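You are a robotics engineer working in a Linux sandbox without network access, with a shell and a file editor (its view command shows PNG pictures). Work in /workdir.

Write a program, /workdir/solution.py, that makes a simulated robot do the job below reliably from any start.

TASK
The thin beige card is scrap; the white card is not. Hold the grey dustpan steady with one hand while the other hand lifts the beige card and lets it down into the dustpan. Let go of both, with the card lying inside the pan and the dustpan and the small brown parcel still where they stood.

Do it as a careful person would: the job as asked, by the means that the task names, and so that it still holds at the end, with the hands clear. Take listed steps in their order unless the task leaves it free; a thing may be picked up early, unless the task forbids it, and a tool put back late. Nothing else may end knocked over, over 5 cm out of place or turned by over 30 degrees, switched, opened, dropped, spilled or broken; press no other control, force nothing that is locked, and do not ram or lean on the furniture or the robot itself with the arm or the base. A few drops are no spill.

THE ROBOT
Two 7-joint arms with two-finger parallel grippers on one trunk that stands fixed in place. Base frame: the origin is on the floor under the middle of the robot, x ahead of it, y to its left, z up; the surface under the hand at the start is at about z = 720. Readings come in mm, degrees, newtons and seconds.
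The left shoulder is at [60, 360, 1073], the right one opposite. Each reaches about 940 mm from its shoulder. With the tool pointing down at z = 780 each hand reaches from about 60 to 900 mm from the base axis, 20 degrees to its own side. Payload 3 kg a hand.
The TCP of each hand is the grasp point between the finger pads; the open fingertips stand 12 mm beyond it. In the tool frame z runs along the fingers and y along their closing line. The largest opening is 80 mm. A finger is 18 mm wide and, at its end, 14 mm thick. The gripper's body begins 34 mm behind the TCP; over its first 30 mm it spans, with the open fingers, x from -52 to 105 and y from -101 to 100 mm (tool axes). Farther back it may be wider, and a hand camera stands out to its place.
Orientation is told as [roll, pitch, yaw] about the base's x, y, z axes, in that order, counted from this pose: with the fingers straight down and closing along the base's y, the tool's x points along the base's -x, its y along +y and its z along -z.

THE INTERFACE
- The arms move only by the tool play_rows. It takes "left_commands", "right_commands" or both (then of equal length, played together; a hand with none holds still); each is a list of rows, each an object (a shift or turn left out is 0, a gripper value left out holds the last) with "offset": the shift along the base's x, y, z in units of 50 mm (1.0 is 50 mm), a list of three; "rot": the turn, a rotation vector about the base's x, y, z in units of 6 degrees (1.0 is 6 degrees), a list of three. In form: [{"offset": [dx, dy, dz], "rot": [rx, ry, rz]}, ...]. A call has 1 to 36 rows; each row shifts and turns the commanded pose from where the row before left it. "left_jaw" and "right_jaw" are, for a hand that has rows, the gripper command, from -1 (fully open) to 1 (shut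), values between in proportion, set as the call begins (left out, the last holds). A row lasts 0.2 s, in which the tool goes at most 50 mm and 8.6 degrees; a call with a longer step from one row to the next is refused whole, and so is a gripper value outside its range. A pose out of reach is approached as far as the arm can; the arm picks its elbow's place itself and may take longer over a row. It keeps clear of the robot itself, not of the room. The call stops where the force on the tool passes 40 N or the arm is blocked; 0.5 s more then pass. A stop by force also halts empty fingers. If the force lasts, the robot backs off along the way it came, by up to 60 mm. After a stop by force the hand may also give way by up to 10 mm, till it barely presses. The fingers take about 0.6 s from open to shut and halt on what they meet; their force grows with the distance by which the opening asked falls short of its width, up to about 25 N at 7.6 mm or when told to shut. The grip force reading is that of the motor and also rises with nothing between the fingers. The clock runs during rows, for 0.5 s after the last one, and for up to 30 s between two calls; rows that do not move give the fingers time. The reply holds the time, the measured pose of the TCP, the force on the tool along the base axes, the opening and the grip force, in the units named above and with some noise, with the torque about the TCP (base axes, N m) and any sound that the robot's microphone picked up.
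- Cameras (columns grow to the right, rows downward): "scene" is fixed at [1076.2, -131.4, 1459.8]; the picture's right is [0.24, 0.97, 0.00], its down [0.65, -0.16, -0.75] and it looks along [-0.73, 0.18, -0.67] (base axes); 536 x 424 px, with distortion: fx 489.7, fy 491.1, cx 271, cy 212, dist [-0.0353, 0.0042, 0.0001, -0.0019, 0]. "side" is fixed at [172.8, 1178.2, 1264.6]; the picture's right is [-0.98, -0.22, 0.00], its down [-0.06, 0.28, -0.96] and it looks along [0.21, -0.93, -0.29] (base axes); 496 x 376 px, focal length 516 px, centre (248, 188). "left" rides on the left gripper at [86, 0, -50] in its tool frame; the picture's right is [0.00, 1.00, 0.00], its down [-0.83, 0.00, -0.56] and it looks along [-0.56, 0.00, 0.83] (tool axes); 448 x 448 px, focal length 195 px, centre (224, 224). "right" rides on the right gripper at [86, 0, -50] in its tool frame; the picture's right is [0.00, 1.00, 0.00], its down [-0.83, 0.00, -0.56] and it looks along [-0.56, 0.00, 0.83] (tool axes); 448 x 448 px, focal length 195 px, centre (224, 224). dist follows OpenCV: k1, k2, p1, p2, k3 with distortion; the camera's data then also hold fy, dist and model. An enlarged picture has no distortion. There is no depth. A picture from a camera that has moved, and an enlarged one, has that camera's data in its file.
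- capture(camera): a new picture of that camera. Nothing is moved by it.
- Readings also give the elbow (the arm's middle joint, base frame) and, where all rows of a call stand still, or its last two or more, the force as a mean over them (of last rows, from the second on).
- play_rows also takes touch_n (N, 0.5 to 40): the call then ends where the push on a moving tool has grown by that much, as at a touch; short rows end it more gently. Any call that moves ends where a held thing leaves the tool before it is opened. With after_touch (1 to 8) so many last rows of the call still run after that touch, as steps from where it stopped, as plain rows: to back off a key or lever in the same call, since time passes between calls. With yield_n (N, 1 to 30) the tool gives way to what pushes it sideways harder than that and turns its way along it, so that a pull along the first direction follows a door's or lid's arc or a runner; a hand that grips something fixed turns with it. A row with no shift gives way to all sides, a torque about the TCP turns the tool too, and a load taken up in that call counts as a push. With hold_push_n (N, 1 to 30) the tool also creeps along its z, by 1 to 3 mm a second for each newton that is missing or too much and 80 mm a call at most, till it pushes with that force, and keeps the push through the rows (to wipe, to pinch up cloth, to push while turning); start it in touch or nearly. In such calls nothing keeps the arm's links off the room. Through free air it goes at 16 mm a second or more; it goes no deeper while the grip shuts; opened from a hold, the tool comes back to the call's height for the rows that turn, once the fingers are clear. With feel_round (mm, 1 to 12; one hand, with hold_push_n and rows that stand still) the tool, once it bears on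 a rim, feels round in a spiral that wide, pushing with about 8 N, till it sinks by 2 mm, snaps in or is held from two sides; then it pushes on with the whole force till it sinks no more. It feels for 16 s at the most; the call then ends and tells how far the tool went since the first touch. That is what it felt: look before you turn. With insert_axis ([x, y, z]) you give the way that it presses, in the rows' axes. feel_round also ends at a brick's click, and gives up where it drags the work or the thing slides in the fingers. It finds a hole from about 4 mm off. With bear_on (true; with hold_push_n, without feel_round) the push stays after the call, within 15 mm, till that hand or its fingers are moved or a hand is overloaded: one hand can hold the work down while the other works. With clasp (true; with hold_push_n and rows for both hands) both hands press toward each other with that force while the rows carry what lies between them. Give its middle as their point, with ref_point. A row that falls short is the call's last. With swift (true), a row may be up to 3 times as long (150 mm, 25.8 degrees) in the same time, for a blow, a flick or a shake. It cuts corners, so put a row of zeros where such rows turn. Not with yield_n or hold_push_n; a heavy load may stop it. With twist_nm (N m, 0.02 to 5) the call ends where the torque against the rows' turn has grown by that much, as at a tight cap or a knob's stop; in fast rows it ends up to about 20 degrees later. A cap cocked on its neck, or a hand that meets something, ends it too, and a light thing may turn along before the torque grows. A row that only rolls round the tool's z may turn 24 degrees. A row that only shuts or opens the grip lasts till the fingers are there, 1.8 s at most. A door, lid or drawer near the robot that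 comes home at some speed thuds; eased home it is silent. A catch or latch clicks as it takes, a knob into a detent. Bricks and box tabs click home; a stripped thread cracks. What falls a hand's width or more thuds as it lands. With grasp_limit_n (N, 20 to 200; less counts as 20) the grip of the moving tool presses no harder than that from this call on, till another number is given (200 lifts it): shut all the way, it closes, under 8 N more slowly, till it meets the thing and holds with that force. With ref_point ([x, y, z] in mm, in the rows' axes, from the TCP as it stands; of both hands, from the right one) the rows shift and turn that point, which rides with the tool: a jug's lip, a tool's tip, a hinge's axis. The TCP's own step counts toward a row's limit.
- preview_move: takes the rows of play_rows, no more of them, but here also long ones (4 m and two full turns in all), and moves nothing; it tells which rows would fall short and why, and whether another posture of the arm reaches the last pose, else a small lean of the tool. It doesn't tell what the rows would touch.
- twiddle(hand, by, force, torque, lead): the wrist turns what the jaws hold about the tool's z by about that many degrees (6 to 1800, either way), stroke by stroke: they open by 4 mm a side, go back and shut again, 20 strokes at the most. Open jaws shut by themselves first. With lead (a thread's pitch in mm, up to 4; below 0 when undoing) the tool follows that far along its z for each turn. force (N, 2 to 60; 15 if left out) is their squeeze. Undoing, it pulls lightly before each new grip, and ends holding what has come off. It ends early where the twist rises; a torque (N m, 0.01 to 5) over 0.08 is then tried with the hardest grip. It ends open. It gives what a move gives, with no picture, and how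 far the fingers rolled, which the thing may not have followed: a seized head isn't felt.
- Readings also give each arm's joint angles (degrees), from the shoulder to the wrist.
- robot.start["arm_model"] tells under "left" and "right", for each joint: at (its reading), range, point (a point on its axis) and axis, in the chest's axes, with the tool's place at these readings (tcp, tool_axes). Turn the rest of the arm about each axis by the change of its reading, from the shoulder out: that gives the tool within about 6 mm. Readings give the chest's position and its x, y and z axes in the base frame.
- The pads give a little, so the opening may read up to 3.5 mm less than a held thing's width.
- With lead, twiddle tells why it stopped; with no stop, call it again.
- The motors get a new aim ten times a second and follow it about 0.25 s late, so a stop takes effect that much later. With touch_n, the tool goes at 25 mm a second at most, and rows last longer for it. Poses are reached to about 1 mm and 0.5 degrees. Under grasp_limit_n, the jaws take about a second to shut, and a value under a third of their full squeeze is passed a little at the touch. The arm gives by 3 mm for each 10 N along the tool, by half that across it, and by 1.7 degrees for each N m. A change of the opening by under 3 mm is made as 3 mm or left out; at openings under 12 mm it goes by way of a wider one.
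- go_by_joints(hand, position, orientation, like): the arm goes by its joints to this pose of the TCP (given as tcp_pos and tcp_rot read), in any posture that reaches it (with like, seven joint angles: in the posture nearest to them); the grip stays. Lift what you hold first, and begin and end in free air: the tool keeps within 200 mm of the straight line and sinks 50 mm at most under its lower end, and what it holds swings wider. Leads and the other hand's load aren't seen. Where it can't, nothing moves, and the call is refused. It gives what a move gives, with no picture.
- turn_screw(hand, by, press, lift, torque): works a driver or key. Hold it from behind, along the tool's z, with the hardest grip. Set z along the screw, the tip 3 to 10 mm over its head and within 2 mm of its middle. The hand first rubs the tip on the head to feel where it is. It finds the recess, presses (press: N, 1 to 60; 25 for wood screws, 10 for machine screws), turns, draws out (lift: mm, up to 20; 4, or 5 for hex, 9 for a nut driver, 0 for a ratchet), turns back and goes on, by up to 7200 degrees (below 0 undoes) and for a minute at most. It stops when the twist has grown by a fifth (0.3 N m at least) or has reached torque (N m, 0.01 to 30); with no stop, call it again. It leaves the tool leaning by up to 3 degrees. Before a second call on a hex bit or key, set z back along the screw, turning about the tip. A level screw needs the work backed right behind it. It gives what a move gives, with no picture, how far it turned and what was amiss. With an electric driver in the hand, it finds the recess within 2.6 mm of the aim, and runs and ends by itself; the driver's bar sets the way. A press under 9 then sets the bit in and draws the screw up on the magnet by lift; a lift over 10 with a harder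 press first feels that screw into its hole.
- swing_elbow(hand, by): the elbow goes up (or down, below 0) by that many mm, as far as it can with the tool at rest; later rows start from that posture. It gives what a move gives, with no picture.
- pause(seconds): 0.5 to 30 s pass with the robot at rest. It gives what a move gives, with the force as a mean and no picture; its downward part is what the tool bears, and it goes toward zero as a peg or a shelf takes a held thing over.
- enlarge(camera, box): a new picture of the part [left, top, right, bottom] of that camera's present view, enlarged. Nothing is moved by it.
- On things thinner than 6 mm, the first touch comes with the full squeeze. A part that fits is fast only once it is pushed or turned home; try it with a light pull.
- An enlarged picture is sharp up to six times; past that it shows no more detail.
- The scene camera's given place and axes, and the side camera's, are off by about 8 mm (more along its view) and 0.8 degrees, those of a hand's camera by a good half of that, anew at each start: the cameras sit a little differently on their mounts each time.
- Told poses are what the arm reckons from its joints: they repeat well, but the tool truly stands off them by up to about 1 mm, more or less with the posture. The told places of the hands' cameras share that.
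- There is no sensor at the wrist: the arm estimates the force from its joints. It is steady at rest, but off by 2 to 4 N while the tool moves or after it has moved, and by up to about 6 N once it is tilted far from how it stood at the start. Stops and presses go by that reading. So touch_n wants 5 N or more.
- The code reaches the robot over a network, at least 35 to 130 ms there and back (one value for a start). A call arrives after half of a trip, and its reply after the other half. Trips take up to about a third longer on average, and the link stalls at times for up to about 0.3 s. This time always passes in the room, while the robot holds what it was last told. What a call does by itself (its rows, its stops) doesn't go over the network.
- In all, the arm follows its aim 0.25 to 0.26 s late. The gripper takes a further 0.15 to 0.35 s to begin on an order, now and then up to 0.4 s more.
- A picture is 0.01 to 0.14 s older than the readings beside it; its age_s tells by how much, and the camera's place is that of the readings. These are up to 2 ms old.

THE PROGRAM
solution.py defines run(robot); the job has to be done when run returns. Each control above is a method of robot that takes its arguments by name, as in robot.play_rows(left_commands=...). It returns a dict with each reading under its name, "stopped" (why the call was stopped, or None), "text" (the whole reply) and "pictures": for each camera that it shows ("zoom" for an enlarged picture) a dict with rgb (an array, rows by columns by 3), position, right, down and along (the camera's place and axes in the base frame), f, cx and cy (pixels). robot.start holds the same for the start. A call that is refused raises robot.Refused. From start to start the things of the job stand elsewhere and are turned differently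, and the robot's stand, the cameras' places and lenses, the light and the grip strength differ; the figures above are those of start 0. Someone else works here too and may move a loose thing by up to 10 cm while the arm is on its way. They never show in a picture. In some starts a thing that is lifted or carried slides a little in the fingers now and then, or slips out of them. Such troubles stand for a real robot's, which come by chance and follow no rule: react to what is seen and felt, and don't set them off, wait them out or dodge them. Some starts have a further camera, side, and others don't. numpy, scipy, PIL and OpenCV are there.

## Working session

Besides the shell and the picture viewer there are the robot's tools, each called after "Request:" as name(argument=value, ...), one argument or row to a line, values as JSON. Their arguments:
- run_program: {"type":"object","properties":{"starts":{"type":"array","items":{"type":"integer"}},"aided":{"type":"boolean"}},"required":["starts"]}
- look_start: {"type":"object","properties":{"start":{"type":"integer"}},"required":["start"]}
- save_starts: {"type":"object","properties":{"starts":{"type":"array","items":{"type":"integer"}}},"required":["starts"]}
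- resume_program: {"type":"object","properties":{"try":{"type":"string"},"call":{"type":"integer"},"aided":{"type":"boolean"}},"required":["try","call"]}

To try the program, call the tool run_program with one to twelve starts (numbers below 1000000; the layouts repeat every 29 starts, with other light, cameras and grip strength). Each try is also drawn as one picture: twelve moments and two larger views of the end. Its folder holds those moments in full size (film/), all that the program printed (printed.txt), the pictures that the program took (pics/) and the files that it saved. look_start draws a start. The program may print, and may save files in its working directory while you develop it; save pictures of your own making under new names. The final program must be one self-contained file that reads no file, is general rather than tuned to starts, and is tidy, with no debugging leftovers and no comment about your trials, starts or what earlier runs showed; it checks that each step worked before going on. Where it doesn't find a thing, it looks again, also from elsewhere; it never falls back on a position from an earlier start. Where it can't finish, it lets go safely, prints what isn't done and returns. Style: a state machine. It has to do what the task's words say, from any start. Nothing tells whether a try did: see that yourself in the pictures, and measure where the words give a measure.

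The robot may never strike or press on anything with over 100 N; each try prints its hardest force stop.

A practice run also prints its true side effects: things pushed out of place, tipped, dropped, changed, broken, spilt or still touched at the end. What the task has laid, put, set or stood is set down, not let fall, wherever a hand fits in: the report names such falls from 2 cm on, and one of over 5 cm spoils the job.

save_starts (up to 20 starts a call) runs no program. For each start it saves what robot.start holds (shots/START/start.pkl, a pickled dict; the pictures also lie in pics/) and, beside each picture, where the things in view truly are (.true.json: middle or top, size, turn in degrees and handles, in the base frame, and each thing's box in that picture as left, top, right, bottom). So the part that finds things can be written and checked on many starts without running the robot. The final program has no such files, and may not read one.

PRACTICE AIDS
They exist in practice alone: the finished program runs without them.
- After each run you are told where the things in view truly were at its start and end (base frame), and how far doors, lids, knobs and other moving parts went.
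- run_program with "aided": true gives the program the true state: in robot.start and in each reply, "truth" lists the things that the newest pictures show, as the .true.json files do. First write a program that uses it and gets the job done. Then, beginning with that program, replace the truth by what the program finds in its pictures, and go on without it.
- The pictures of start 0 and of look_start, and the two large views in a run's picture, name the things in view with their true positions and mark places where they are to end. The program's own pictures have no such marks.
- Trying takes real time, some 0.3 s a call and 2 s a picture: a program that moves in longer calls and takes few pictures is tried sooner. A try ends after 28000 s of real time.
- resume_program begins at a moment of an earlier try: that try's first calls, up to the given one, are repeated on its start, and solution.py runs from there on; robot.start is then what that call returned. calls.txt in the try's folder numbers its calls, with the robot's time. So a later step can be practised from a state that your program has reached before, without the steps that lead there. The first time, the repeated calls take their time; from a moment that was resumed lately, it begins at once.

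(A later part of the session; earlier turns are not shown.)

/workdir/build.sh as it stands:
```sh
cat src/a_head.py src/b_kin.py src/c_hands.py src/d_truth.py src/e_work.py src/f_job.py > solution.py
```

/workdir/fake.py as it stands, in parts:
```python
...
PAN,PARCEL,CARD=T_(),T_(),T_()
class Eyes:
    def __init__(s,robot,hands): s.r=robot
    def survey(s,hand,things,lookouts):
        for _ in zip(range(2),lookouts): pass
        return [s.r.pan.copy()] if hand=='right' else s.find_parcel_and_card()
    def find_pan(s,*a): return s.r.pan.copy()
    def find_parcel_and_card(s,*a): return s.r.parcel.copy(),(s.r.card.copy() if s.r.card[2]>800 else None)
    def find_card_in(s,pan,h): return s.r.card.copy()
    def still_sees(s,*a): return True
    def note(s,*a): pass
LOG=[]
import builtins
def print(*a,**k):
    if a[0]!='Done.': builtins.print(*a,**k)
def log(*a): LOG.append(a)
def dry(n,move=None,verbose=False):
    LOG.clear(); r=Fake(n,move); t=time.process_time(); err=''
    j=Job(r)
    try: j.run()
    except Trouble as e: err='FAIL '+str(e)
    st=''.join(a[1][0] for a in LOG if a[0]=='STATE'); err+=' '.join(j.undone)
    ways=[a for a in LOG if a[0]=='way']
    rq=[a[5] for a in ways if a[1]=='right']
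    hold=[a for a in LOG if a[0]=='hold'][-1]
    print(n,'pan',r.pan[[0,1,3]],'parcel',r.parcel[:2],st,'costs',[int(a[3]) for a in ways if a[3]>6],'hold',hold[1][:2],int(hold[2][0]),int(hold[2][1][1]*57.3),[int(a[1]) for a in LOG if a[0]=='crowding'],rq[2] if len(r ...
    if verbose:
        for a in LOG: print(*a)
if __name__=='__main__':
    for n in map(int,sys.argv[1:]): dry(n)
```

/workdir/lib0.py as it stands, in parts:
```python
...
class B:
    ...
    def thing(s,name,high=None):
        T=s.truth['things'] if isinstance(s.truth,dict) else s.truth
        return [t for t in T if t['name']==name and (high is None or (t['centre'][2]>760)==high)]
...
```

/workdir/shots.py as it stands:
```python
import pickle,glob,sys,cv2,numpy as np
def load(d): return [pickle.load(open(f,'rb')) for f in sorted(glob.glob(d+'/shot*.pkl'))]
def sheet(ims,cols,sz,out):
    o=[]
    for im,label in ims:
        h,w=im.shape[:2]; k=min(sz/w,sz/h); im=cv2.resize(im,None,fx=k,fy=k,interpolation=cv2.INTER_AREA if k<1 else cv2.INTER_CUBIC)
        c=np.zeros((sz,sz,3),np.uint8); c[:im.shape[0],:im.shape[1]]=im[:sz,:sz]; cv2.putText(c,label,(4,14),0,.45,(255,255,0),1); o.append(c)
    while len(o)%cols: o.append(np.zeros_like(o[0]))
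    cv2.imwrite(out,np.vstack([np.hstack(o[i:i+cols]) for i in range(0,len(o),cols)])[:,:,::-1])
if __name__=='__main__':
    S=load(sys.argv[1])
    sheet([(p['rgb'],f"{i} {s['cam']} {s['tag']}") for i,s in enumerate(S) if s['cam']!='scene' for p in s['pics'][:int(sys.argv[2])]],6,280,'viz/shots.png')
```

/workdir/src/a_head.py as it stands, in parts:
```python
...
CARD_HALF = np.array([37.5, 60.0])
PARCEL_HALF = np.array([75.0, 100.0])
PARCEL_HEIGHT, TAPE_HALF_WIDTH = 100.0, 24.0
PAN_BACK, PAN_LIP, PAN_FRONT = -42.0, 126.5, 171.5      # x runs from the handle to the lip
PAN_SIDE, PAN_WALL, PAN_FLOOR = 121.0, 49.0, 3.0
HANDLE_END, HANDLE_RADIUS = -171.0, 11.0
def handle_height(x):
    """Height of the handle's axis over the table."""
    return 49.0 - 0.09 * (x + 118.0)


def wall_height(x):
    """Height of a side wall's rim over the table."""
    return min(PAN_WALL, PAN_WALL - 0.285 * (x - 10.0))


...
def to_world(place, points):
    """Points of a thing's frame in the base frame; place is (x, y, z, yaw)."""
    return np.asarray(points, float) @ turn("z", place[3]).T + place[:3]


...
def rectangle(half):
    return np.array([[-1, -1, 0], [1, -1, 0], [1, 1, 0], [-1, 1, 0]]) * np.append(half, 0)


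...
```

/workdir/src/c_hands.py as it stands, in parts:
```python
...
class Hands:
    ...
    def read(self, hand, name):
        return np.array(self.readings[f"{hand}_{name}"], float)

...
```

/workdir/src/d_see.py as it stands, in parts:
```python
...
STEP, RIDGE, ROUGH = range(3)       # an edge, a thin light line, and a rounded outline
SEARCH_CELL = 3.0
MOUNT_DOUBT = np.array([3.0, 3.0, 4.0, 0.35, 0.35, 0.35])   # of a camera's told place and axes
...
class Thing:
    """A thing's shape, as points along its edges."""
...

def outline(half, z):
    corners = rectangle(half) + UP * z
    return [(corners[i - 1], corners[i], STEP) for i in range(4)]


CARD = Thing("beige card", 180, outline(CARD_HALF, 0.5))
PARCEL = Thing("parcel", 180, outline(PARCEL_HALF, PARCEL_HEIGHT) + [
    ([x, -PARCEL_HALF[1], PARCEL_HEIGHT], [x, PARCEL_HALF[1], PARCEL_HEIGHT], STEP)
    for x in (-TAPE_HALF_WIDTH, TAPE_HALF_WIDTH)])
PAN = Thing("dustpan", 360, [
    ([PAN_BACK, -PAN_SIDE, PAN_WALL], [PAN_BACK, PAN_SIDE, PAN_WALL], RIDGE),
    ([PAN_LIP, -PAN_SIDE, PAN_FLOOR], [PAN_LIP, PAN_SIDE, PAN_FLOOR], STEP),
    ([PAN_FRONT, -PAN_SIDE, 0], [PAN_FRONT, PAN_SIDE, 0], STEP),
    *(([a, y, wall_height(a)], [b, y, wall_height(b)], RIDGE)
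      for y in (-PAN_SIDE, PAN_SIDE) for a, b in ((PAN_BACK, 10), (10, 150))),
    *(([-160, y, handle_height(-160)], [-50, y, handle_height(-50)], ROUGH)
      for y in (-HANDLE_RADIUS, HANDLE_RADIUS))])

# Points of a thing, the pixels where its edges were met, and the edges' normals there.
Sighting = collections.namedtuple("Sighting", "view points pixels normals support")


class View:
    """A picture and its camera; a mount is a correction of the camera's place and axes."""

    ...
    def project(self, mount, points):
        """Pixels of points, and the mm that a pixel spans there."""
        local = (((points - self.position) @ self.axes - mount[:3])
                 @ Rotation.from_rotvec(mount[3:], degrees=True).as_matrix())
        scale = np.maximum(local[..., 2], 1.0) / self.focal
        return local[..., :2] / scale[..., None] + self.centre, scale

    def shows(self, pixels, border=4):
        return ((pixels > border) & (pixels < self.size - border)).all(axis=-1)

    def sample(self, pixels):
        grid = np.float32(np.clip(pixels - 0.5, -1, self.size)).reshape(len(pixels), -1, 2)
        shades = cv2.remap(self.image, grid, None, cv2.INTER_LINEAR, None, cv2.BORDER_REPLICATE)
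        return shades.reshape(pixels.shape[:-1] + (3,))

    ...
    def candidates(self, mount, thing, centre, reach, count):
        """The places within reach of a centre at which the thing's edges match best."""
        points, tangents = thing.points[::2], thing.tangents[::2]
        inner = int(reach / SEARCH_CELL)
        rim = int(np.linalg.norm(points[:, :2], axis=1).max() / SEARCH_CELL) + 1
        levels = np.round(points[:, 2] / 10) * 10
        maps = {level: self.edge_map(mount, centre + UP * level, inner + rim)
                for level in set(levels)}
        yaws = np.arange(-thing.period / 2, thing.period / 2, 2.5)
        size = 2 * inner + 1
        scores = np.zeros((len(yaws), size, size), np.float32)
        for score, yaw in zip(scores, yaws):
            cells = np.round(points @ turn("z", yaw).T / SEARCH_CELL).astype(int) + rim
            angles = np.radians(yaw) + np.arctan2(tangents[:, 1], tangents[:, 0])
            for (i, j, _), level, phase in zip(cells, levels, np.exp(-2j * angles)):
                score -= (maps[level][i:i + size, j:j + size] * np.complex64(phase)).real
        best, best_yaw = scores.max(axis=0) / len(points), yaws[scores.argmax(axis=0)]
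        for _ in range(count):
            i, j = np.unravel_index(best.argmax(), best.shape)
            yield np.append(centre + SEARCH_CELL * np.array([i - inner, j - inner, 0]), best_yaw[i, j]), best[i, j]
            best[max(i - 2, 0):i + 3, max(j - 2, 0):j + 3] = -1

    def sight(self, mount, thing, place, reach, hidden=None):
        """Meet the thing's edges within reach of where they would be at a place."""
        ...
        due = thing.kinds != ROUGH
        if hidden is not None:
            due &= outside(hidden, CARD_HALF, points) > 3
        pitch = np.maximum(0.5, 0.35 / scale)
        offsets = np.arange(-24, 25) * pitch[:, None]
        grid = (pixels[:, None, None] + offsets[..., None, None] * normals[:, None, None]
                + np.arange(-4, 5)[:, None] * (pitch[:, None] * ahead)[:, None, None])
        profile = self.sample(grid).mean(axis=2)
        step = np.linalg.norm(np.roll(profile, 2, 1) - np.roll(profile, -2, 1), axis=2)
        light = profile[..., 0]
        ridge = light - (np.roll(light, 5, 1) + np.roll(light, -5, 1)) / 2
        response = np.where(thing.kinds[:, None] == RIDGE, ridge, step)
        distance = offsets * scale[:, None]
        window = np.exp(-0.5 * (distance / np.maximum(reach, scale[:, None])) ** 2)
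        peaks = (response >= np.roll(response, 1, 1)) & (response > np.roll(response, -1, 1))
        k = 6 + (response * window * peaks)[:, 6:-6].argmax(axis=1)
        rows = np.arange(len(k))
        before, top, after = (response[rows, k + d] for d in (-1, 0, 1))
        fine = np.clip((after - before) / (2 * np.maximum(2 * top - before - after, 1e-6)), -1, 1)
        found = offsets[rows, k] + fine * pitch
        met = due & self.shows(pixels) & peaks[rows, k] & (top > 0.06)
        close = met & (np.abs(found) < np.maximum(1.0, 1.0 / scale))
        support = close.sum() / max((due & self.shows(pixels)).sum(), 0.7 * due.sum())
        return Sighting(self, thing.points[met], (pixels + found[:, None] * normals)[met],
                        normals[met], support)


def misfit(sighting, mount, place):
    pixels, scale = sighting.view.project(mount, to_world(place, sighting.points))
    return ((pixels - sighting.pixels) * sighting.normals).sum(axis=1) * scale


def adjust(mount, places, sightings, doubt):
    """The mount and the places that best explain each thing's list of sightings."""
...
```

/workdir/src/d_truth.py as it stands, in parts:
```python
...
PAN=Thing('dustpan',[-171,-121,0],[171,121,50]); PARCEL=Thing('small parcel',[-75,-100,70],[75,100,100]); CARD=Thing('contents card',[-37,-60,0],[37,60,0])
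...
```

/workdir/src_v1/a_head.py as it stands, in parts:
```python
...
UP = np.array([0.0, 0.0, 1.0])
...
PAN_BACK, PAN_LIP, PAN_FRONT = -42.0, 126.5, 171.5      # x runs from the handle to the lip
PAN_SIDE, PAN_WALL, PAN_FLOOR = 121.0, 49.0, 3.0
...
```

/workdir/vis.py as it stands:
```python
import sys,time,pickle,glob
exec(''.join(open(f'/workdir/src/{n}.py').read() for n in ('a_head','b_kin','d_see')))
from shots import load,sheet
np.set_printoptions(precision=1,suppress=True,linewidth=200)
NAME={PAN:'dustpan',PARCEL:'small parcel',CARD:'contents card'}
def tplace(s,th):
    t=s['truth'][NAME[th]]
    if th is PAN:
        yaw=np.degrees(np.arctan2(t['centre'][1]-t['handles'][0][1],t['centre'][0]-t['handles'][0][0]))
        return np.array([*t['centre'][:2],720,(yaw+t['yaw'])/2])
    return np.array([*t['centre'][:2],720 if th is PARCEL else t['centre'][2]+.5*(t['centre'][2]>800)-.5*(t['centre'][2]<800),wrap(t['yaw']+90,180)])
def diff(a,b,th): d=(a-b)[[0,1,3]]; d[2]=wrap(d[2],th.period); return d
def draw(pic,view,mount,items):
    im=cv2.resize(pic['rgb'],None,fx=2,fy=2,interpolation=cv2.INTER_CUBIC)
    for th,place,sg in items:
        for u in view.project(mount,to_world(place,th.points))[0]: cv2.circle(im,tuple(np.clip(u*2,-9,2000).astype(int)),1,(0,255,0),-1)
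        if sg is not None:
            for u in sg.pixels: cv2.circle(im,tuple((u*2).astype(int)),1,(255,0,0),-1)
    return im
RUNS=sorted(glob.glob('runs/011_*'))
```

```bash
cd /workdir && cat > v2.py <<'EOF'
exec(open('vis.py').read())
Z=np.zeros(6)
def fit(views,things,places,mount,doubt):
    for reach in (4,2.5,1.2):
        S=[[v.sight(mount_ if reach<4 else mount,th,p,reach,places[1] if th is PARCEL else None) for v in views] for th,p in zip(things,places)]
        mount_,places=adjust(mount,np.array(places),S,doubt)
    S=[[v.sight(mount_,th,p,2.5,places[1] if th is PARCEL else None) for v in views] for th,p in zip(things,places)]
    return mount_,places,S
if __name__=='__main__':
  RES={}
  for d in RUNS:
    L=load(d); out=[]
    for cam,things in (('left',(PARCEL,CARD)),('right',(PAN,))):
        sh=[s for s in L if s['tag']=='survey' and s['cam']==cam]
        for z in (0,1):
            V=[View(s['pics'][z]) for s in sh]; T=[tplace(sh[0],th) for th in things]
            # start from each view's own coarse match
            P=[[next(v.candidates(Z,th,t[:3],20,1))[0] for th,t in zip(things,T)] for v in V]
            m,pl=Z,np.mean(P,0)
            S=[[v.sight(Z,th,P[k][i],4,P[k][1] if th is PARCEL else None) for k,v in enumerate(V)] for i,th in enumerate(things)]
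            for reach in (2.5,1.5,1.2,2.5):
                m,pl=adjust(Z,np.array(pl),S,MOUNT_DOUBT)
                S=[[v.sight(m,th,p,reach,pl[1] if th is PARCEL else None) for v in V] for th,p in zip(things,pl)]
            out.append(' '.join(f"{diff(p,t,th)}" for p,t,th in zip(pl,T,things))+f" {min(x.support for y in S for x in y):.2f}")
            if z==1:
                RES[d,cam]=m
                for th,p,ss in zip(things,pl,S):
                    for sg in ss:
                        r=misfit(sg,m,p); N=np.cross(UP,th.tangents)
                        for pt,e,n,px in zip(sg.points,r,sg.normals,sg.pixels):
                            i=np.argmin(np.linalg.norm(th.points-pt,axis=1)); RES.setdefault((th.name,tuple(th.tangents[i].round(1)),round(float(pt@N[i]))),[]).append(e)
    print(d[-2:],' | '.join(out).replace('  ',' '))
  for k,v in RES.items():
    if len(k)==3: print(k[0],np.array(k[1]),k[2],len(v),'%.2f %.2f'%(np.median(v),np.median(np.abs(v-np.median(v)))))
  pickle.dump({k:v for k,v in RES.items() if len(k)==2},open('mounts.pkl','wb'))
EOF
python3 v2.py
```

```text
29 [ 0.1 1.7 -0.1] [0.2 0.8 0.1] 0.73 | [0.2 1.7 0. ] [ 0.6 0.8 -0. ] 0.74 | [ 0.6 -2.3 -0.1] 1.00 | [ 0.2 -2.9 -0.1] 0.83
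35 [ 1.  0.5 -0.5] [ 1. -0.5 -0.5] 0.89 | [ 1.2 0.2 -0.5] [ 1.4 -0.5 -0.6] 0.80 | [ 0.6 1.6 -0.4] 0.99 | [-0.3 1.1 -0.4] 0.85
36 [ 1.1 1.8 -0.3] [ 0.8 0.5 -0.1] 0.88 | [ 1.2 1.7 -0.2] [ 1.3 0.9 -0.3] 0.81 | [ 1.8 0.7 -0.4] 0.99 | [ 1.9 -0.2 -0.5] 0.76
37 [-1.3 0.6 -0.2] [ 0.3 -0.4 -0.2] 0.69 | [-1.  0.9 -0.2] [-0.4 -0.2 -0.2] 0.77 | [-1.3 1.2 -0.6] 0.99 | [-1.3 0.4 -0.7] 0.78
40 [-0.6 2.2 0.6] [-0.5 0.5 0.5] 0.89 | [-0.4 2.4 0.6] [-0.2 0.8 0.5] 0.81 | [0.2 0.6 0.1] 0.83 | [-2.4 0.8 0.3] 0.78
43 [ 1.9 0.9 -0.1] [ 2.8 0.1 -0.1] 0.55 | [ 0.9 1.1 -0.2] [ 1.2 0.3 -0.3] 0.83 | [-1.  1.2 -0.1] 0.99 | [-1.3 0.3 -0.1] 0.86
44 [-0.  0.9 0.2] [ 0.3 -0.5 0.1] 0.89 | [0. 1.2 0.2] [ 0.2 -0.1 0.1] 0.86 | [-0.5 0.2 0.6] 0.99 | [-0.5 -0.6 0.5] 0.86
50 [-0.3 1.5 0.1] [-0.2 -0.  0.2] 0.89 | [0.1 1.7 0.1] [0.3 0.3 0.1] 0.85 | [ 0.1 1.2 -0.7] 0.99 | [ 0.  1.5 -0.6] 0.97
51 [ 0.4 1.2 -0.1] [ 0.6 0.1 -0.1] 0.77 | [ 0.6 1.4 -0.1] [ 0.8 0.5 -0.1] 0.77 | [ 1.3 -1.1 0.1] 0.96 | [ 1.3 -1.  0.1] 0.82
57 [-0.8 2.7 0.5] [-0.5 1.  0.4] 0.89 | [-0.6 2.5 0.5] [-0.4 0.8 0.4] 0.89 | [ 2.  0.9 -0.6] 0.84 | [ 1.9 0.2 -0.6] 0.77
parcel [ 0. -1.  0.] -75 204 -0.20 0.38
parcel [1. 0. 0.] -100 500 0.30 0.47
parcel [0. 1. 0.] -75 612 0.17 0.14
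parcel [-1.  0.  0.] -100 300 2.79 0.51
parcel [0. 1. 0.] 24 203 -0.11 0.18
parcel [0. 1. 0.] -24 601 -0.23 0.22
beige card [ 0. -1.  0.] -38 390 -0.22 0.07
beige card [1. 0. 0.] -60 240 -0.15 0.05
beige card [0. 1. 0.] -38 390 -0.24 0.13
beige card [-1.  0.  0.] -60 204 -0.18 0.10
dustpan [0. 1. 0.] 42 799 0.34 0.21
dustpan [0. 1. 0.] -126 800 -0.37 0.29
dustpan [0. 1. 0.] -172 800 -0.10 0.26
dustpan [1. 0. 0.] -121 160 0.12 0.19
dustpan [ 1.   0.  -0.3] -116 480 0.31 0.24
dustpan [1. 0. 0.] 121 160 -0.14 0.24
dustpan [ 1.   0.  -0.3] 116 480 -0.72 0.42
```

```bash
cd /workdir && cat > v3.py <<'EOF'
exec(open('vis.py').read())
M=pickle.load(open('mounts.pkl','rb')); ims=[]
for d,i,ths in (('runs/011_start44',0,(PARCEL,CARD)),('runs/011_start40',2,(PAN,))):
    s=load(d)[i]; v=View(s['pics'][1]); m=M[d,s['cam']]; pl=np.array([tplace(s,t) for t in ths])
    for r in (2.5,1.5):
        S=[[v.sight(m,t,p,r,pl[1] if t is PARCEL else None)] for t,p in zip(ths,pl)]
        m,pl=adjust(m,np.array(pl),S,MOUNT_DOUBT*.01)
    ims.append((draw(s['pics'][1],v,m,[(t,p,x[0]) for t,p,x in zip(ths,pl,S)]),d))
sheet(ims,2,800,'viz/a.png')
EOF
python3 v3.py
```

```text
(no output)
```

View /workdir/viz/a.png

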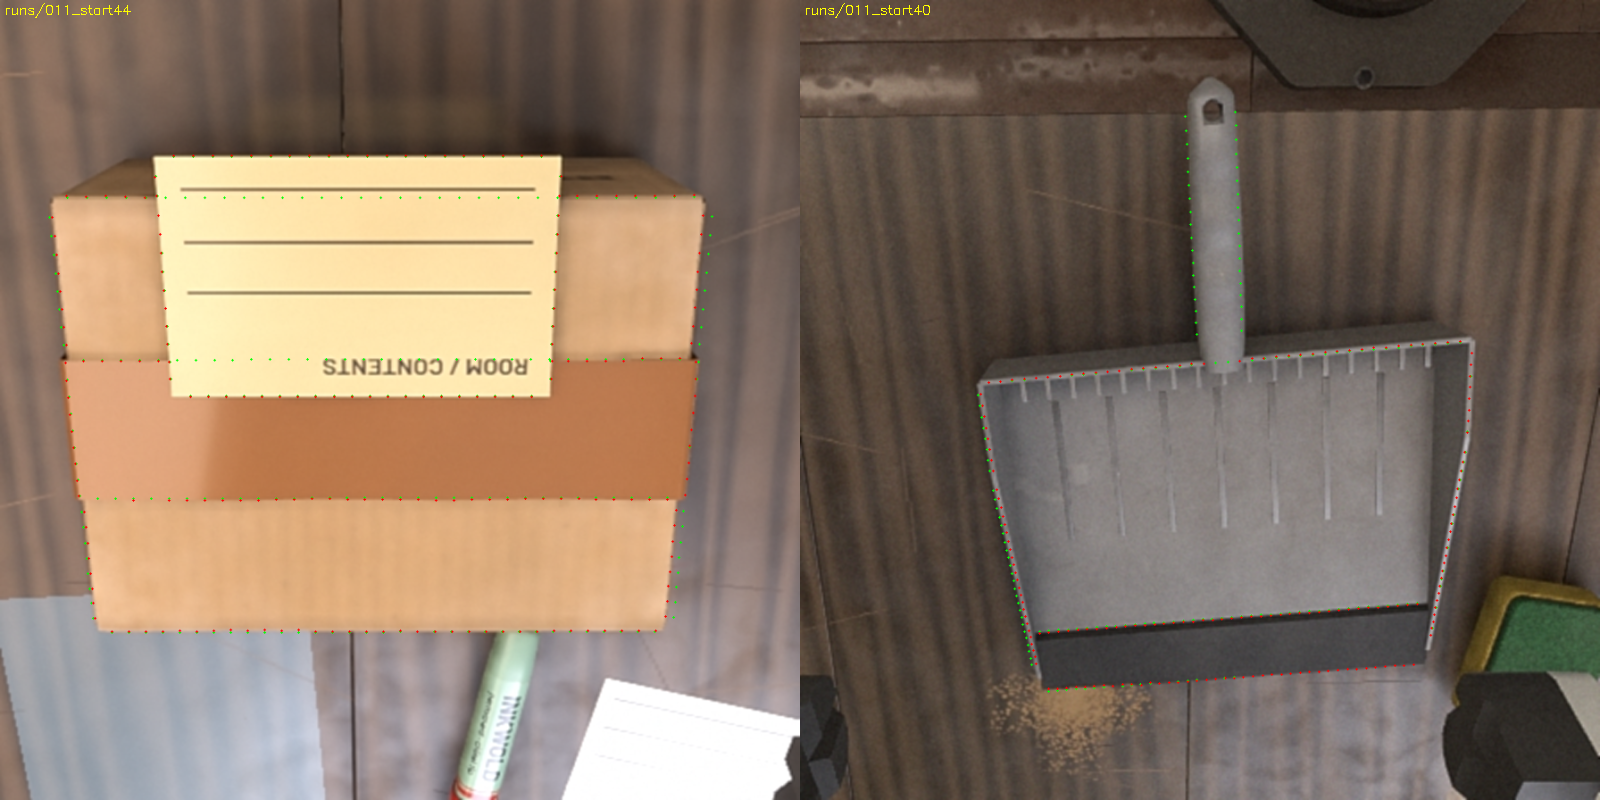

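```bash
cd /workdir && cat > v4.py <<'EOF'
exec(open('vis.py').read())
M=pickle.load(open('mounts.pkl','rb'))
def shape(th,P,q):
    P=P.copy(); x,y,z=P.T
    if th is CARD:
        P[:,0]*=1+q[0]/37.5; P[:,1]*=1+q[1]/60; P[:,2]+=q[2]
    elif th is PARCEL:
        tape=np.isclose(abs(x),TAPE_HALF_WIDTH); P[:,0]+=np.sign(x)*np.where(tape,q[5],q[3]); P[:,1]+=np.sign(y)*q[4]; P[:,2]+=np.where(tape,q[7],q[6])
    else:
        back,lip,front=np.isclose(x,PAN_BACK),np.isclose(x,PAN_LIP),np.isclose(x,PAN_FRONT); side=np.isclose(abs(y),PAN_SIDE)
        P[:,0]+=back*q[0]+lip*q[1]+front*q[2]; P[:,1]+=side*np.sign(y)*q[3]; P[:,2]+=(back|side)*q[4]+side*np.maximum(x-10,0)/140*q[5]+side*(x>10)*q[6]+lip*q[7]
    return P
for cam,things in (('left',(PARCEL,CARD)),('right',(PAN,))):
    D=[]
    for r,d in enumerate(RUNS):
        L=[s for s in load(d) if s['cam']==cam]; L=L[:2]+[s for s in L[2:] if s['tag']==('card' if cam=='left' else 'still dustpan')][:1]
        for s in L:
            v=View(s['pics'][1]); m=M[d,cam]; pl=np.array([tplace(s,t) for t in things]); T=pl.copy()
            for reach in (3,2):
                S=[[v.sight(m,t,p,reach,pl[1] if t is PARCEL else None)] for t,p in zip(things,pl)]
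                m,pl=adjust(m,np.array(pl),S,MOUNT_DOUBT*.3)
            D+=[(r,t,x[0],p) for t,x,p in zip(things,S,T)]
    n=len(RUNS)
    def res(v):
        q=v[:8]; ms=v[8:8+6*n].reshape(n,6); dp=v[8+6*n:].reshape(n,3); o=[]
        for r,t,sg,p in D:
            e=misfit(sg._replace(points=shape(t,sg.points,q)),ms[r]*MOUNT_DOUBT,p+np.insert(dp[r],2,0)); o.append(.5*np.sign(e)*np.sqrt(np.log1p((e/.8)**2)))
        return np.concatenate(o+[ms.ravel(),dp.ravel()/[.5,.5,.2][0],q/5])
    v0=np.concatenate([np.zeros(8)]+[M[d,cam]/MOUNT_DOUBT for d in RUNS]+[np.zeros(3*n)])
    v=least_squares(res,v0,max_nfev=25).x
    np.set_printoptions(precision=2); print(cam,v[:8]); ms=v[8:8+6*n].reshape(n,6)*MOUNT_DOUBT; print(ms.mean(0),ms.std(0)); print(v[8+6*n:].reshape(n,3).std(0))
EOF
python3 v4.py
```

```text
left [ 0.15  0.06 -1.1   0.33 -0.95  0.01 -3.61 -1.09]
[ 0.98  0.15  0.17  0.03 -0.06 -0.05] [2.83 2.09 4.7  0.27 0.28 0.25]
[0.3  0.22 0.13]
right [-1.09 -1.07 -0.64 -0.52 -1.16 -0.49 -0.88  1.9 ]
[ 0.19 -0.62 -1.22  0.03 -0.2   0.09] [1.94 3.71 5.69 0.22 0.39 0.23]
[0.68 0.86 0.31]
```

```bash
cd /workdir && cat > v5.py <<'EOF'
exec(open('vis.py').read())
M=pickle.load(open('mounts.pkl','rb')); np.set_printoptions(precision=2)
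G=np.array([[x,y,0] for x in np.linspace(-1,1,7) for y in np.linspace(-1,1,9)])
def col(v,m,P):
    u=v.project(m,P)[0]; ok=v.shows(u)
    if ok.mean()<.3: return None
    c=v.sample(u[ok][None])[0]; return np.array([np.median(c[:,1]),np.median(c[:,2]),np.percentile(c[:,2],80)])
A={}
for d in RUNS+sorted(glob.glob('runs/009_*')):
    for i,s in enumerate(load(d)):
        if s['cam']!='left' or s['tag'] not in('survey','card','inpan'): continue
        if d[5:8]=='009' and i>6: continue
        v=View(s['pics'][0]); m=M.get((d,'left'),np.zeros(6)); c=tplace(s,CARD); b=tplace(s,PARCEL)
        A.setdefault('card '+s['tag'],[]).append(col(v,m,to_world(c,G*[30,52,0])))
        if i<2:
            A.setdefault('white',[]).append(col(v,m,to_world(b+[210,150,1,-14],G*[25,45,0])))
            A.setdefault('tan',[]).append(col(v,m,to_world(b,G*[15,80,0]+[50,0,100])))
        if c[0]>b[0]-5 and c[2]>800: A.setdefault('label',[]).append(col(v,m,to_world(b,G*[8,30,0]+[-52,0,100])))
for k,a in A.items():
    a=np.array([x for x in a if x is not None]); print(k,len(a),'R-G',np.percentile(a[:,0],[0,50,100]),'G-B',np.percentile(a[:,1],[0,50,100]),'G-B 80',np.percentile(a[:,2],[0,50,100]))
EOF
python3 v5.py
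```

```text
card survey 20 R-G [0.   0.11 0.19] G-B [0.26 0.35 0.43] G-B 80 [0.28 0.37 0.45]
white 18 R-G [-0.04 -0.    0.08] G-B [-0.03 -0.    0.06] G-B 80 [-0.03  0.    0.07]
tan 26 R-G [0.19 0.3  0.36] G-B [0.33 0.39 0.48] G-B 80 [0.36 0.41 0.49]
card card 56 R-G [-0.01  0.09  0.2 ] G-B [-0.02  0.29  0.4 ] G-B 80 [-0.01  0.34  0.43]
card inpan 10 R-G [0.03 0.15 0.21] G-B [0.28 0.34 0.42] G-B 80 [0.33 0.39 0.46]
label 2 R-G [0.02 0.02 0.03] G-B [-0.01 -0.   -0.  ] G-B 80 [0.35 0.37 0.38]
```

```bash
cd /workdir && python3 - <<'EOF'
s=open('src/d_see.py').read()
s=s.replace("yield np.append(centre + SEARCH_CELL * np.array([i - inner, j - inner, 0]), best_yaw[i, j]), best[i, j]","""shift = SEARCH_CELL * np.array([i - inner, j - inner, 0])
            yield np.append(centre + shift, best_yaw[i, j])""")
s=s.replace("scores.max(axis=0) / len(points)","scores.max(axis=0)").replace("max(j - 2, 0):j + 3] = -1","max(j - 2, 0):j + 3] = -np.inf")
a=s.index("def outline("); b=s.index("# Points of a thing")
s=s[:a]+'''def outline(half, z):
    corners = rectangle(half) + UP * z
    return [(corners[i - 1], corners[i], STEP) for i in range(4)]


def rim(x, y):
    return [x, y, wall_height(x) - 1.5]


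# The edges lie as the cameras see them, which for rounded ones is a little inside the thing.
CARD = Thing("beige card", 180, outline(CARD_HALF, -0.3))
PARCEL = Thing("parcel", 180, outline(PARCEL_HALF - [0, 1], PARCEL_HEIGHT - 3) + [
    ([x, -PARCEL_HALF[1], PARCEL_HEIGHT - 1], [x, PARCEL_HALF[1], PARCEL_HEIGHT - 1], STEP)
    for x in (-TAPE_HALF_WIDTH, TAPE_HALF_WIDTH)])
PAN = Thing("dustpan", 360, [
    (rim(PAN_BACK, -PAN_SIDE), rim(PAN_BACK, PAN_SIDE), RIDGE),
    *((rim(a, y), rim(b, y), RIDGE)
      for y in (-PAN_SIDE, PAN_SIDE) for a, b in ((PAN_BACK, 10), (10, 150))),
    ([PAN_LIP, -PAN_SIDE, PAN_FLOOR + 2], [PAN_LIP, PAN_SIDE, PAN_FLOOR + 2], STEP),
    ([PAN_FRONT, -PAN_SIDE, 0], [PAN_FRONT, PAN_SIDE, 0], STEP),
    *(([-160, y, handle_height(-160)], [-50, y, handle_height(-50)], ROUGH)
      for y in (-HANDLE_RADIUS, HANDLE_RADIUS))])

'''+s[b:]
s=s.replace("        rim = int(np.linalg","        border = int(np.linalg").replace("inner + rim)","inner + border)").replace(".astype(int) + rim",".astype(int) + border")
s+='''

class Eyes:
    """Finds the things by their edges in the pictures of the two hand cameras."""

    ENOUGH = 0.6        # the share of a thing's edges that has to be met

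    def __init__(self, robot):
        self.robot = robot
        self.mounts = {hand: np.zeros(6) for hand in ("left", "right")}
        self.doubts = {hand: MOUNT_DOUBT for hand in ("left", "right")}

    def view(self, hand):
        return View(self.robot.capture(camera=hand)["pictures"][hand])

    def fit(self, hand, view, thing, place, hidden=None):
        """Refine a place; return it with the edges that are met there."""
        mount = self.mounts[hand]
        for reach in (4.0, 2.5, 1.5):
            sighting = view.sight(mount, thing, place, reach, hidden)
            mount, (place,) = adjust(self.mounts[hand], [place], [[sighting]], self.doubts[hand])
        return place, view.sight(mount, thing, place, 2.5, hidden)

    def fits(self, hand, view, thing, centre, reach, hidden=None):
        """Places of a thing near a centre, with their sightings, the best first."""
        places = view.candidates(self.mounts[hand], thing, centre, reach, 5)
        return sorted((self.fit(hand, view, thing, place, hidden) for place in places),
                      key=lambda fit: -fit[1].support)

    def hues(self, hand, view, card):
        """How red and how yellow a card is where there is no glare on it."""
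        grid = [[x, y, 0] for x in np.linspace(-30, 30, 7) for y in np.linspace(-52, 52, 9)]
        pixels = view.project(self.mounts[hand], to_world(card, grid))[0]
        shades = view.sample(pixels[None])[0]
        return np.median(shades[:, 1]), np.percentile(shades[:, 2], 75)
'''
open('src/d_see.py','w').write(s)
s=open('src/a_head.py').read()
s=s.replace("PAN_BACK, PAN_LIP, PAN_FRONT = -42.0, 126.5, 171.5 ","PAN_BACK, PAN_LIP, PAN_FRONT = -43.0, 125.5, 171.0 ").replace("PAN_SIDE, PAN_WALL, PAN_FLOOR = 121.0,","PAN_SIDE, PAN_WALL, PAN_FLOOR = 120.5,")
open('src/a_head.py','w').write(s)
EOF
cat > v6.py <<'EOF'
exec(open('vis.py').read())
def calib(E,cam,sh,things):
    V=[View(s['pics'][0]) for s in sh]; T=[tplace(sh[0],th) for th in things]
    F=[[E.fit(cam,v,th,next(v.candidates(np.zeros(6),th,t[:3],20,1)),T[1] if th is PARCEL else None) for v in V] for th,t in zip(things,T)]
    m,pl=adjust(np.zeros(6),np.array([f[0][0] for f in F]),[[x[1] for x in f] for f in F],MOUNT_DOUBT)
    S=[[v.sight(m,th,p,2,pl[1] if th is PARCEL else None) for v in V] for th,p in zip(things,pl)]
    m,pl=adjust(np.zeros(6),np.array(pl),S,MOUNT_DOUBT)
    E.mounts[cam]=m; E.doubts[cam]=MOUNT_DOUBT/5
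    return [diff(p,t,th) for p,t,th in zip(pl,T,things)]
if __name__=='__main__':
  A={}
  for d in RUNS[int(sys.argv[1])::2]:
    L=load(d); E=Eyes(None)
    for cam,things in (('left',(PARCEL,CARD)),('right',(PAN,))):
        for th,e in zip(things,calib(E,cam,[s for s in L if s['tag']=='survey' and s['cam']==cam],things)): A.setdefault(('calibrated',cam,th.name),[]).append([*e,1,0,d,0])
    for i,s in enumerate(L):
        ths={'survey':(PARCEL,CARD) if s['cam']=='left' else (PAN,),'card':(PARCEL,CARD),'pan':(PAN,),'inpan':(CARD,),'still dustpan':(PAN,),'still contents card':(CARD,)}.get(s['tag'],())
        v=View(s['pics'][0])
        for th in ths:
            T=tplace(s,th); c=T[:3]+[20,-15,0]
            F=E.fits(s['cam'],v,th,c,120,tplace(s,CARD) if th is PARCEL else None)
            good=[f for f in F if np.linalg.norm(diff(f[0],T,th)*[1,1,2])<9]; bad=[f for f in F if np.linalg.norm(diff(f[0],T,th)*[1,1,2])>=9]
            A.setdefault((s['tag'],s['cam'],th.name),[]).append([*(diff(good[0][0],T,th) if good else [np.nan]*3),good[0][1].support if good else -1,bad[0][1].support if bad else 0,d,i])
  pickle.dump(A,open(f'/tmp/A{sys.argv[1]}.pkl','wb'))
EOF
cat > v7.py <<'EOF'
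import pickle,numpy as np
np.set_printoptions(precision=1,suppress=True)
A=pickle.load(open('/tmp/A0.pkl','rb')); B=pickle.load(open('/tmp/A1.pkl','rb'))
for k in A:
    R=A[k]+B.get(k,[]); a=np.array([r[:5] for r in R],float)
    print(*k,len(a),'mean',np.nanmean(a[:,:3],0),'max',np.nanmax(abs(a[:,:3]),0),'true %.2f..%.2f false<%.2f'%(a[:,3].min(),np.median(a[:,3]),a[:,4].max()),[f'{r[5][-2:]}.{r[6]}:{r[3]:.2f}/{r[4]:.2f}' for r in R if r[3]<.62 or r[4]>r[3]-.1][:5])
EOF
export OMP_NUM_THREADS=1; python3 v6.py 0 & python3 v6.py 1; wait; python3 v7.py
```

```text
calibrated left parcel 10 mean [-0.4 -0.3  0. ] max [1.5 1.  0.6] true 1.00..1.00 false<0.00 []
calibrated left beige card 10 mean [-0.1 -0.3  0.1] max [1.2 0.9 0.6] true 1.00..1.00 false<0.00 []
calibrated right dustpan 10 mean [ 0.5  0.8 -0.1] max [2.3 2.1 0.6] true 1.00..1.00 false<0.00 []
survey left parcel 20 mean [-0.4 -0.3  0.1] max [1.6 1.4 0.7] true 0.71..0.95 false<0.88 ['29.1:0.71/0.79', '51.1:0.77/0.78', '37.1:0.76/0.81']
survey left beige card 20 mean [-0.3 -0.3  0.1] max [1.6 1.1 0.8] true 0.80..1.00 false<0.86 []
survey right dustpan 20 mean [ 0.6  0.7 -0.1] max [2.3 2.  0.6] true 0.98..0.99 false<0.84 []
pan left dustpan 10 mean [0.1 0.  0. ] max [4.2 4.6 0.8] true 0.94..0.99 false<0.74 []
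still dustpan left dustpan 10 mean [ 0.2 -0.1  0.1] max [4.3 4.  0.7] true 0.94..0.99 false<0.75 []
card left parcel 38 mean [ 0.4 -0.2 -0. ] max [2.8 3.3 1.2] true -1.00..0.90 false<0.85 ['29.6:0.89/0.82', '40.6:0.92/0.85', '40.9:-1.00/0.76', '44.9:-1.00/0.65', '37.6:0.82/0.76']
card left beige card 38 mean [-0.   0.1 -0.1] max [2.1 1.5 0.7] true -1.00..0.87 false<0.77 ['36.6:-1.00/0.59', '36.10:0.72/0.77', '36.13:-1.00/0.66', '40.6:0.60/0.56', '44.6:0.62/0.51']
still contents card left beige card 26 mean [-0.5  1.  -0.2] max [2.9 4.1 1. ] true -1.00..0.91 false<0.84 ['36.11:-1.00/0.59', '51.7:0.84/0.78', '51.10:0.84/0.84', '37.7:0.83/0.77', '43.7:0.72/0.70']
inpan left beige card 10 mean [ 0.2  0.3 -0. ] max [1.  1.  0.7] true 0.88..1.00 false<0.86 ['40.18:0.88/0.86']
still dustpan right dustpan 10 mean [ 0.6  0.5 -0.1] max [2.2 1.9 0.8] true 0.98..0.99 false<0.86 []
```

```bash
cd /workdir && python3 - <<'EOF'
s=open('src/d_see.py').read()
a=s.index("        step = np.linalg.norm(np.roll"); b=s.index("        distance = offsets * scale")
s=s[:a]+'''        sharp, wide = (np.linalg.norm(np.roll(profile, k, 1) - np.roll(profile, -k, 1), axis=2)
                       for k in (2, 6))
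        light = profile[..., 0]
        ridge = light - np.maximum(np.roll(light, 5, 1), np.roll(light, -5, 1))
        ridges = thing.kinds[:, None] == RIDGE
        response = np.where(ridges, light - (np.roll(light, 5, 1) + np.roll(light, -5, 1)) / 2, sharp)
        clarity = np.where(ridges, 2 * ridge, np.minimum(1.3 * sharp, wide))
'''+s[b:]
s=s.replace("""        support = close.sum() / max((due & self.shows(pixels)).sum(), 0.7 * due.sum())
""","""        support = (np.clip(clarity[rows, k] / 0.1 - 0.8, 0, 1)[close].sum()
                   / max((due & self.shows(pixels)).sum(), 0.7 * due.sum()))
""")
open('src/d_see.py','w').write(s)
EOF
export OMP_NUM_THREADS=1; python3 v6.py 0 & python3 v6.py 1; wait; python3 v7.py | tail -n +4
```

```text
survey left parcel 20 mean [-0.4 -0.3  0.1] max [1.6 1.4 0.7] true 0.71..0.92 false<0.69 ['29.1:0.71/0.66']
survey left beige card 20 mean [-0.3 -0.3  0.1] max [1.6 1.1 0.8] true 0.80..1.00 false<0.68 []
survey right dustpan 20 mean [ 0.6  0.7 -0.1] max [2.3 2.  0.6] true 0.91..0.98 false<0.74 []
pan left dustpan 10 mean [0.1 0.  0. ] max [4.2 4.6 0.8] true 0.72..0.85 false<0.64 []
still dustpan left dustpan 10 mean [ 0.2 -0.1  0.1] max [4.3 3.9 0.7] true 0.75..0.86 false<0.65 []
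card left parcel 38 mean [ 0.4 -0.2 -0. ] max [2.8 3.3 1.2] true -1.00..0.90 false<0.76 ['40.9:-1.00/0.74', '44.9:-1.00/0.62', '43.12:0.71/0.65', '43.16:-1.00/0.55']
card left beige card 38 mean [-0.   0.1 -0.1] max [2.1 1.5 0.7] true -1.00..0.77 false<0.71 ['36.6:-1.00/0.57', '36.13:-1.00/0.59', '40.6:0.57/0.55', '44.6:0.62/0.51', '43.6:-1.00/0.53']
still contents card left beige card 26 mean [-0.5  1.1 -0.2] max [2.6 4.1 1.1] true -1.00..0.87 false<0.81 ['36.11:-1.00/0.48', '51.7:0.84/0.78', '51.10:0.83/0.81', '37.7:0.83/0.74']
inpan left beige card 10 mean [ 0.2  0.3 -0. ] max [1.  1.  0.6] true 0.85..0.95 false<0.75 []
still dustpan right dustpan 10 mean [ 0.6  0.5 -0.1] max [2.2 1.9 0.8] true 0.96..0.98 false<0.73 []
```

```bash
cd /workdir && cat > v8.py <<'EOF'
exec(open('v6.py').read().split("if __name__")[0])
ims=[]
for a in sys.argv[1:]:
    r,i=a.split('.'); d=sorted(glob.glob('runs/*_start'+r))[-1]; L=load(d); E=Eyes(None); s=L[int(i)]
    calib(E,'left',[s for s in L if s['tag']=='survey' and s['cam']=='left'],(PARCEL,CARD)); v=View(s['pics'][0]); m=E.mounts['left']
    it=[(th,tplace(s,th),v.sight(m,th,tplace(s,th),2.5,tplace(s,CARD) if th is PARCEL else None)) for th in (PARCEL,CARD)]
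    ims.append((draw(s['pics'][0],v,m,it),a+' %.2f %.2f'%(it[0][2].support,it[1][2].support)))
sheet(ims,3,520,'viz/a.png')
EOF
python3 v8.py 36.6 40.6 36.13 40.9 43.16 36.11
```

```text
(no output)
```

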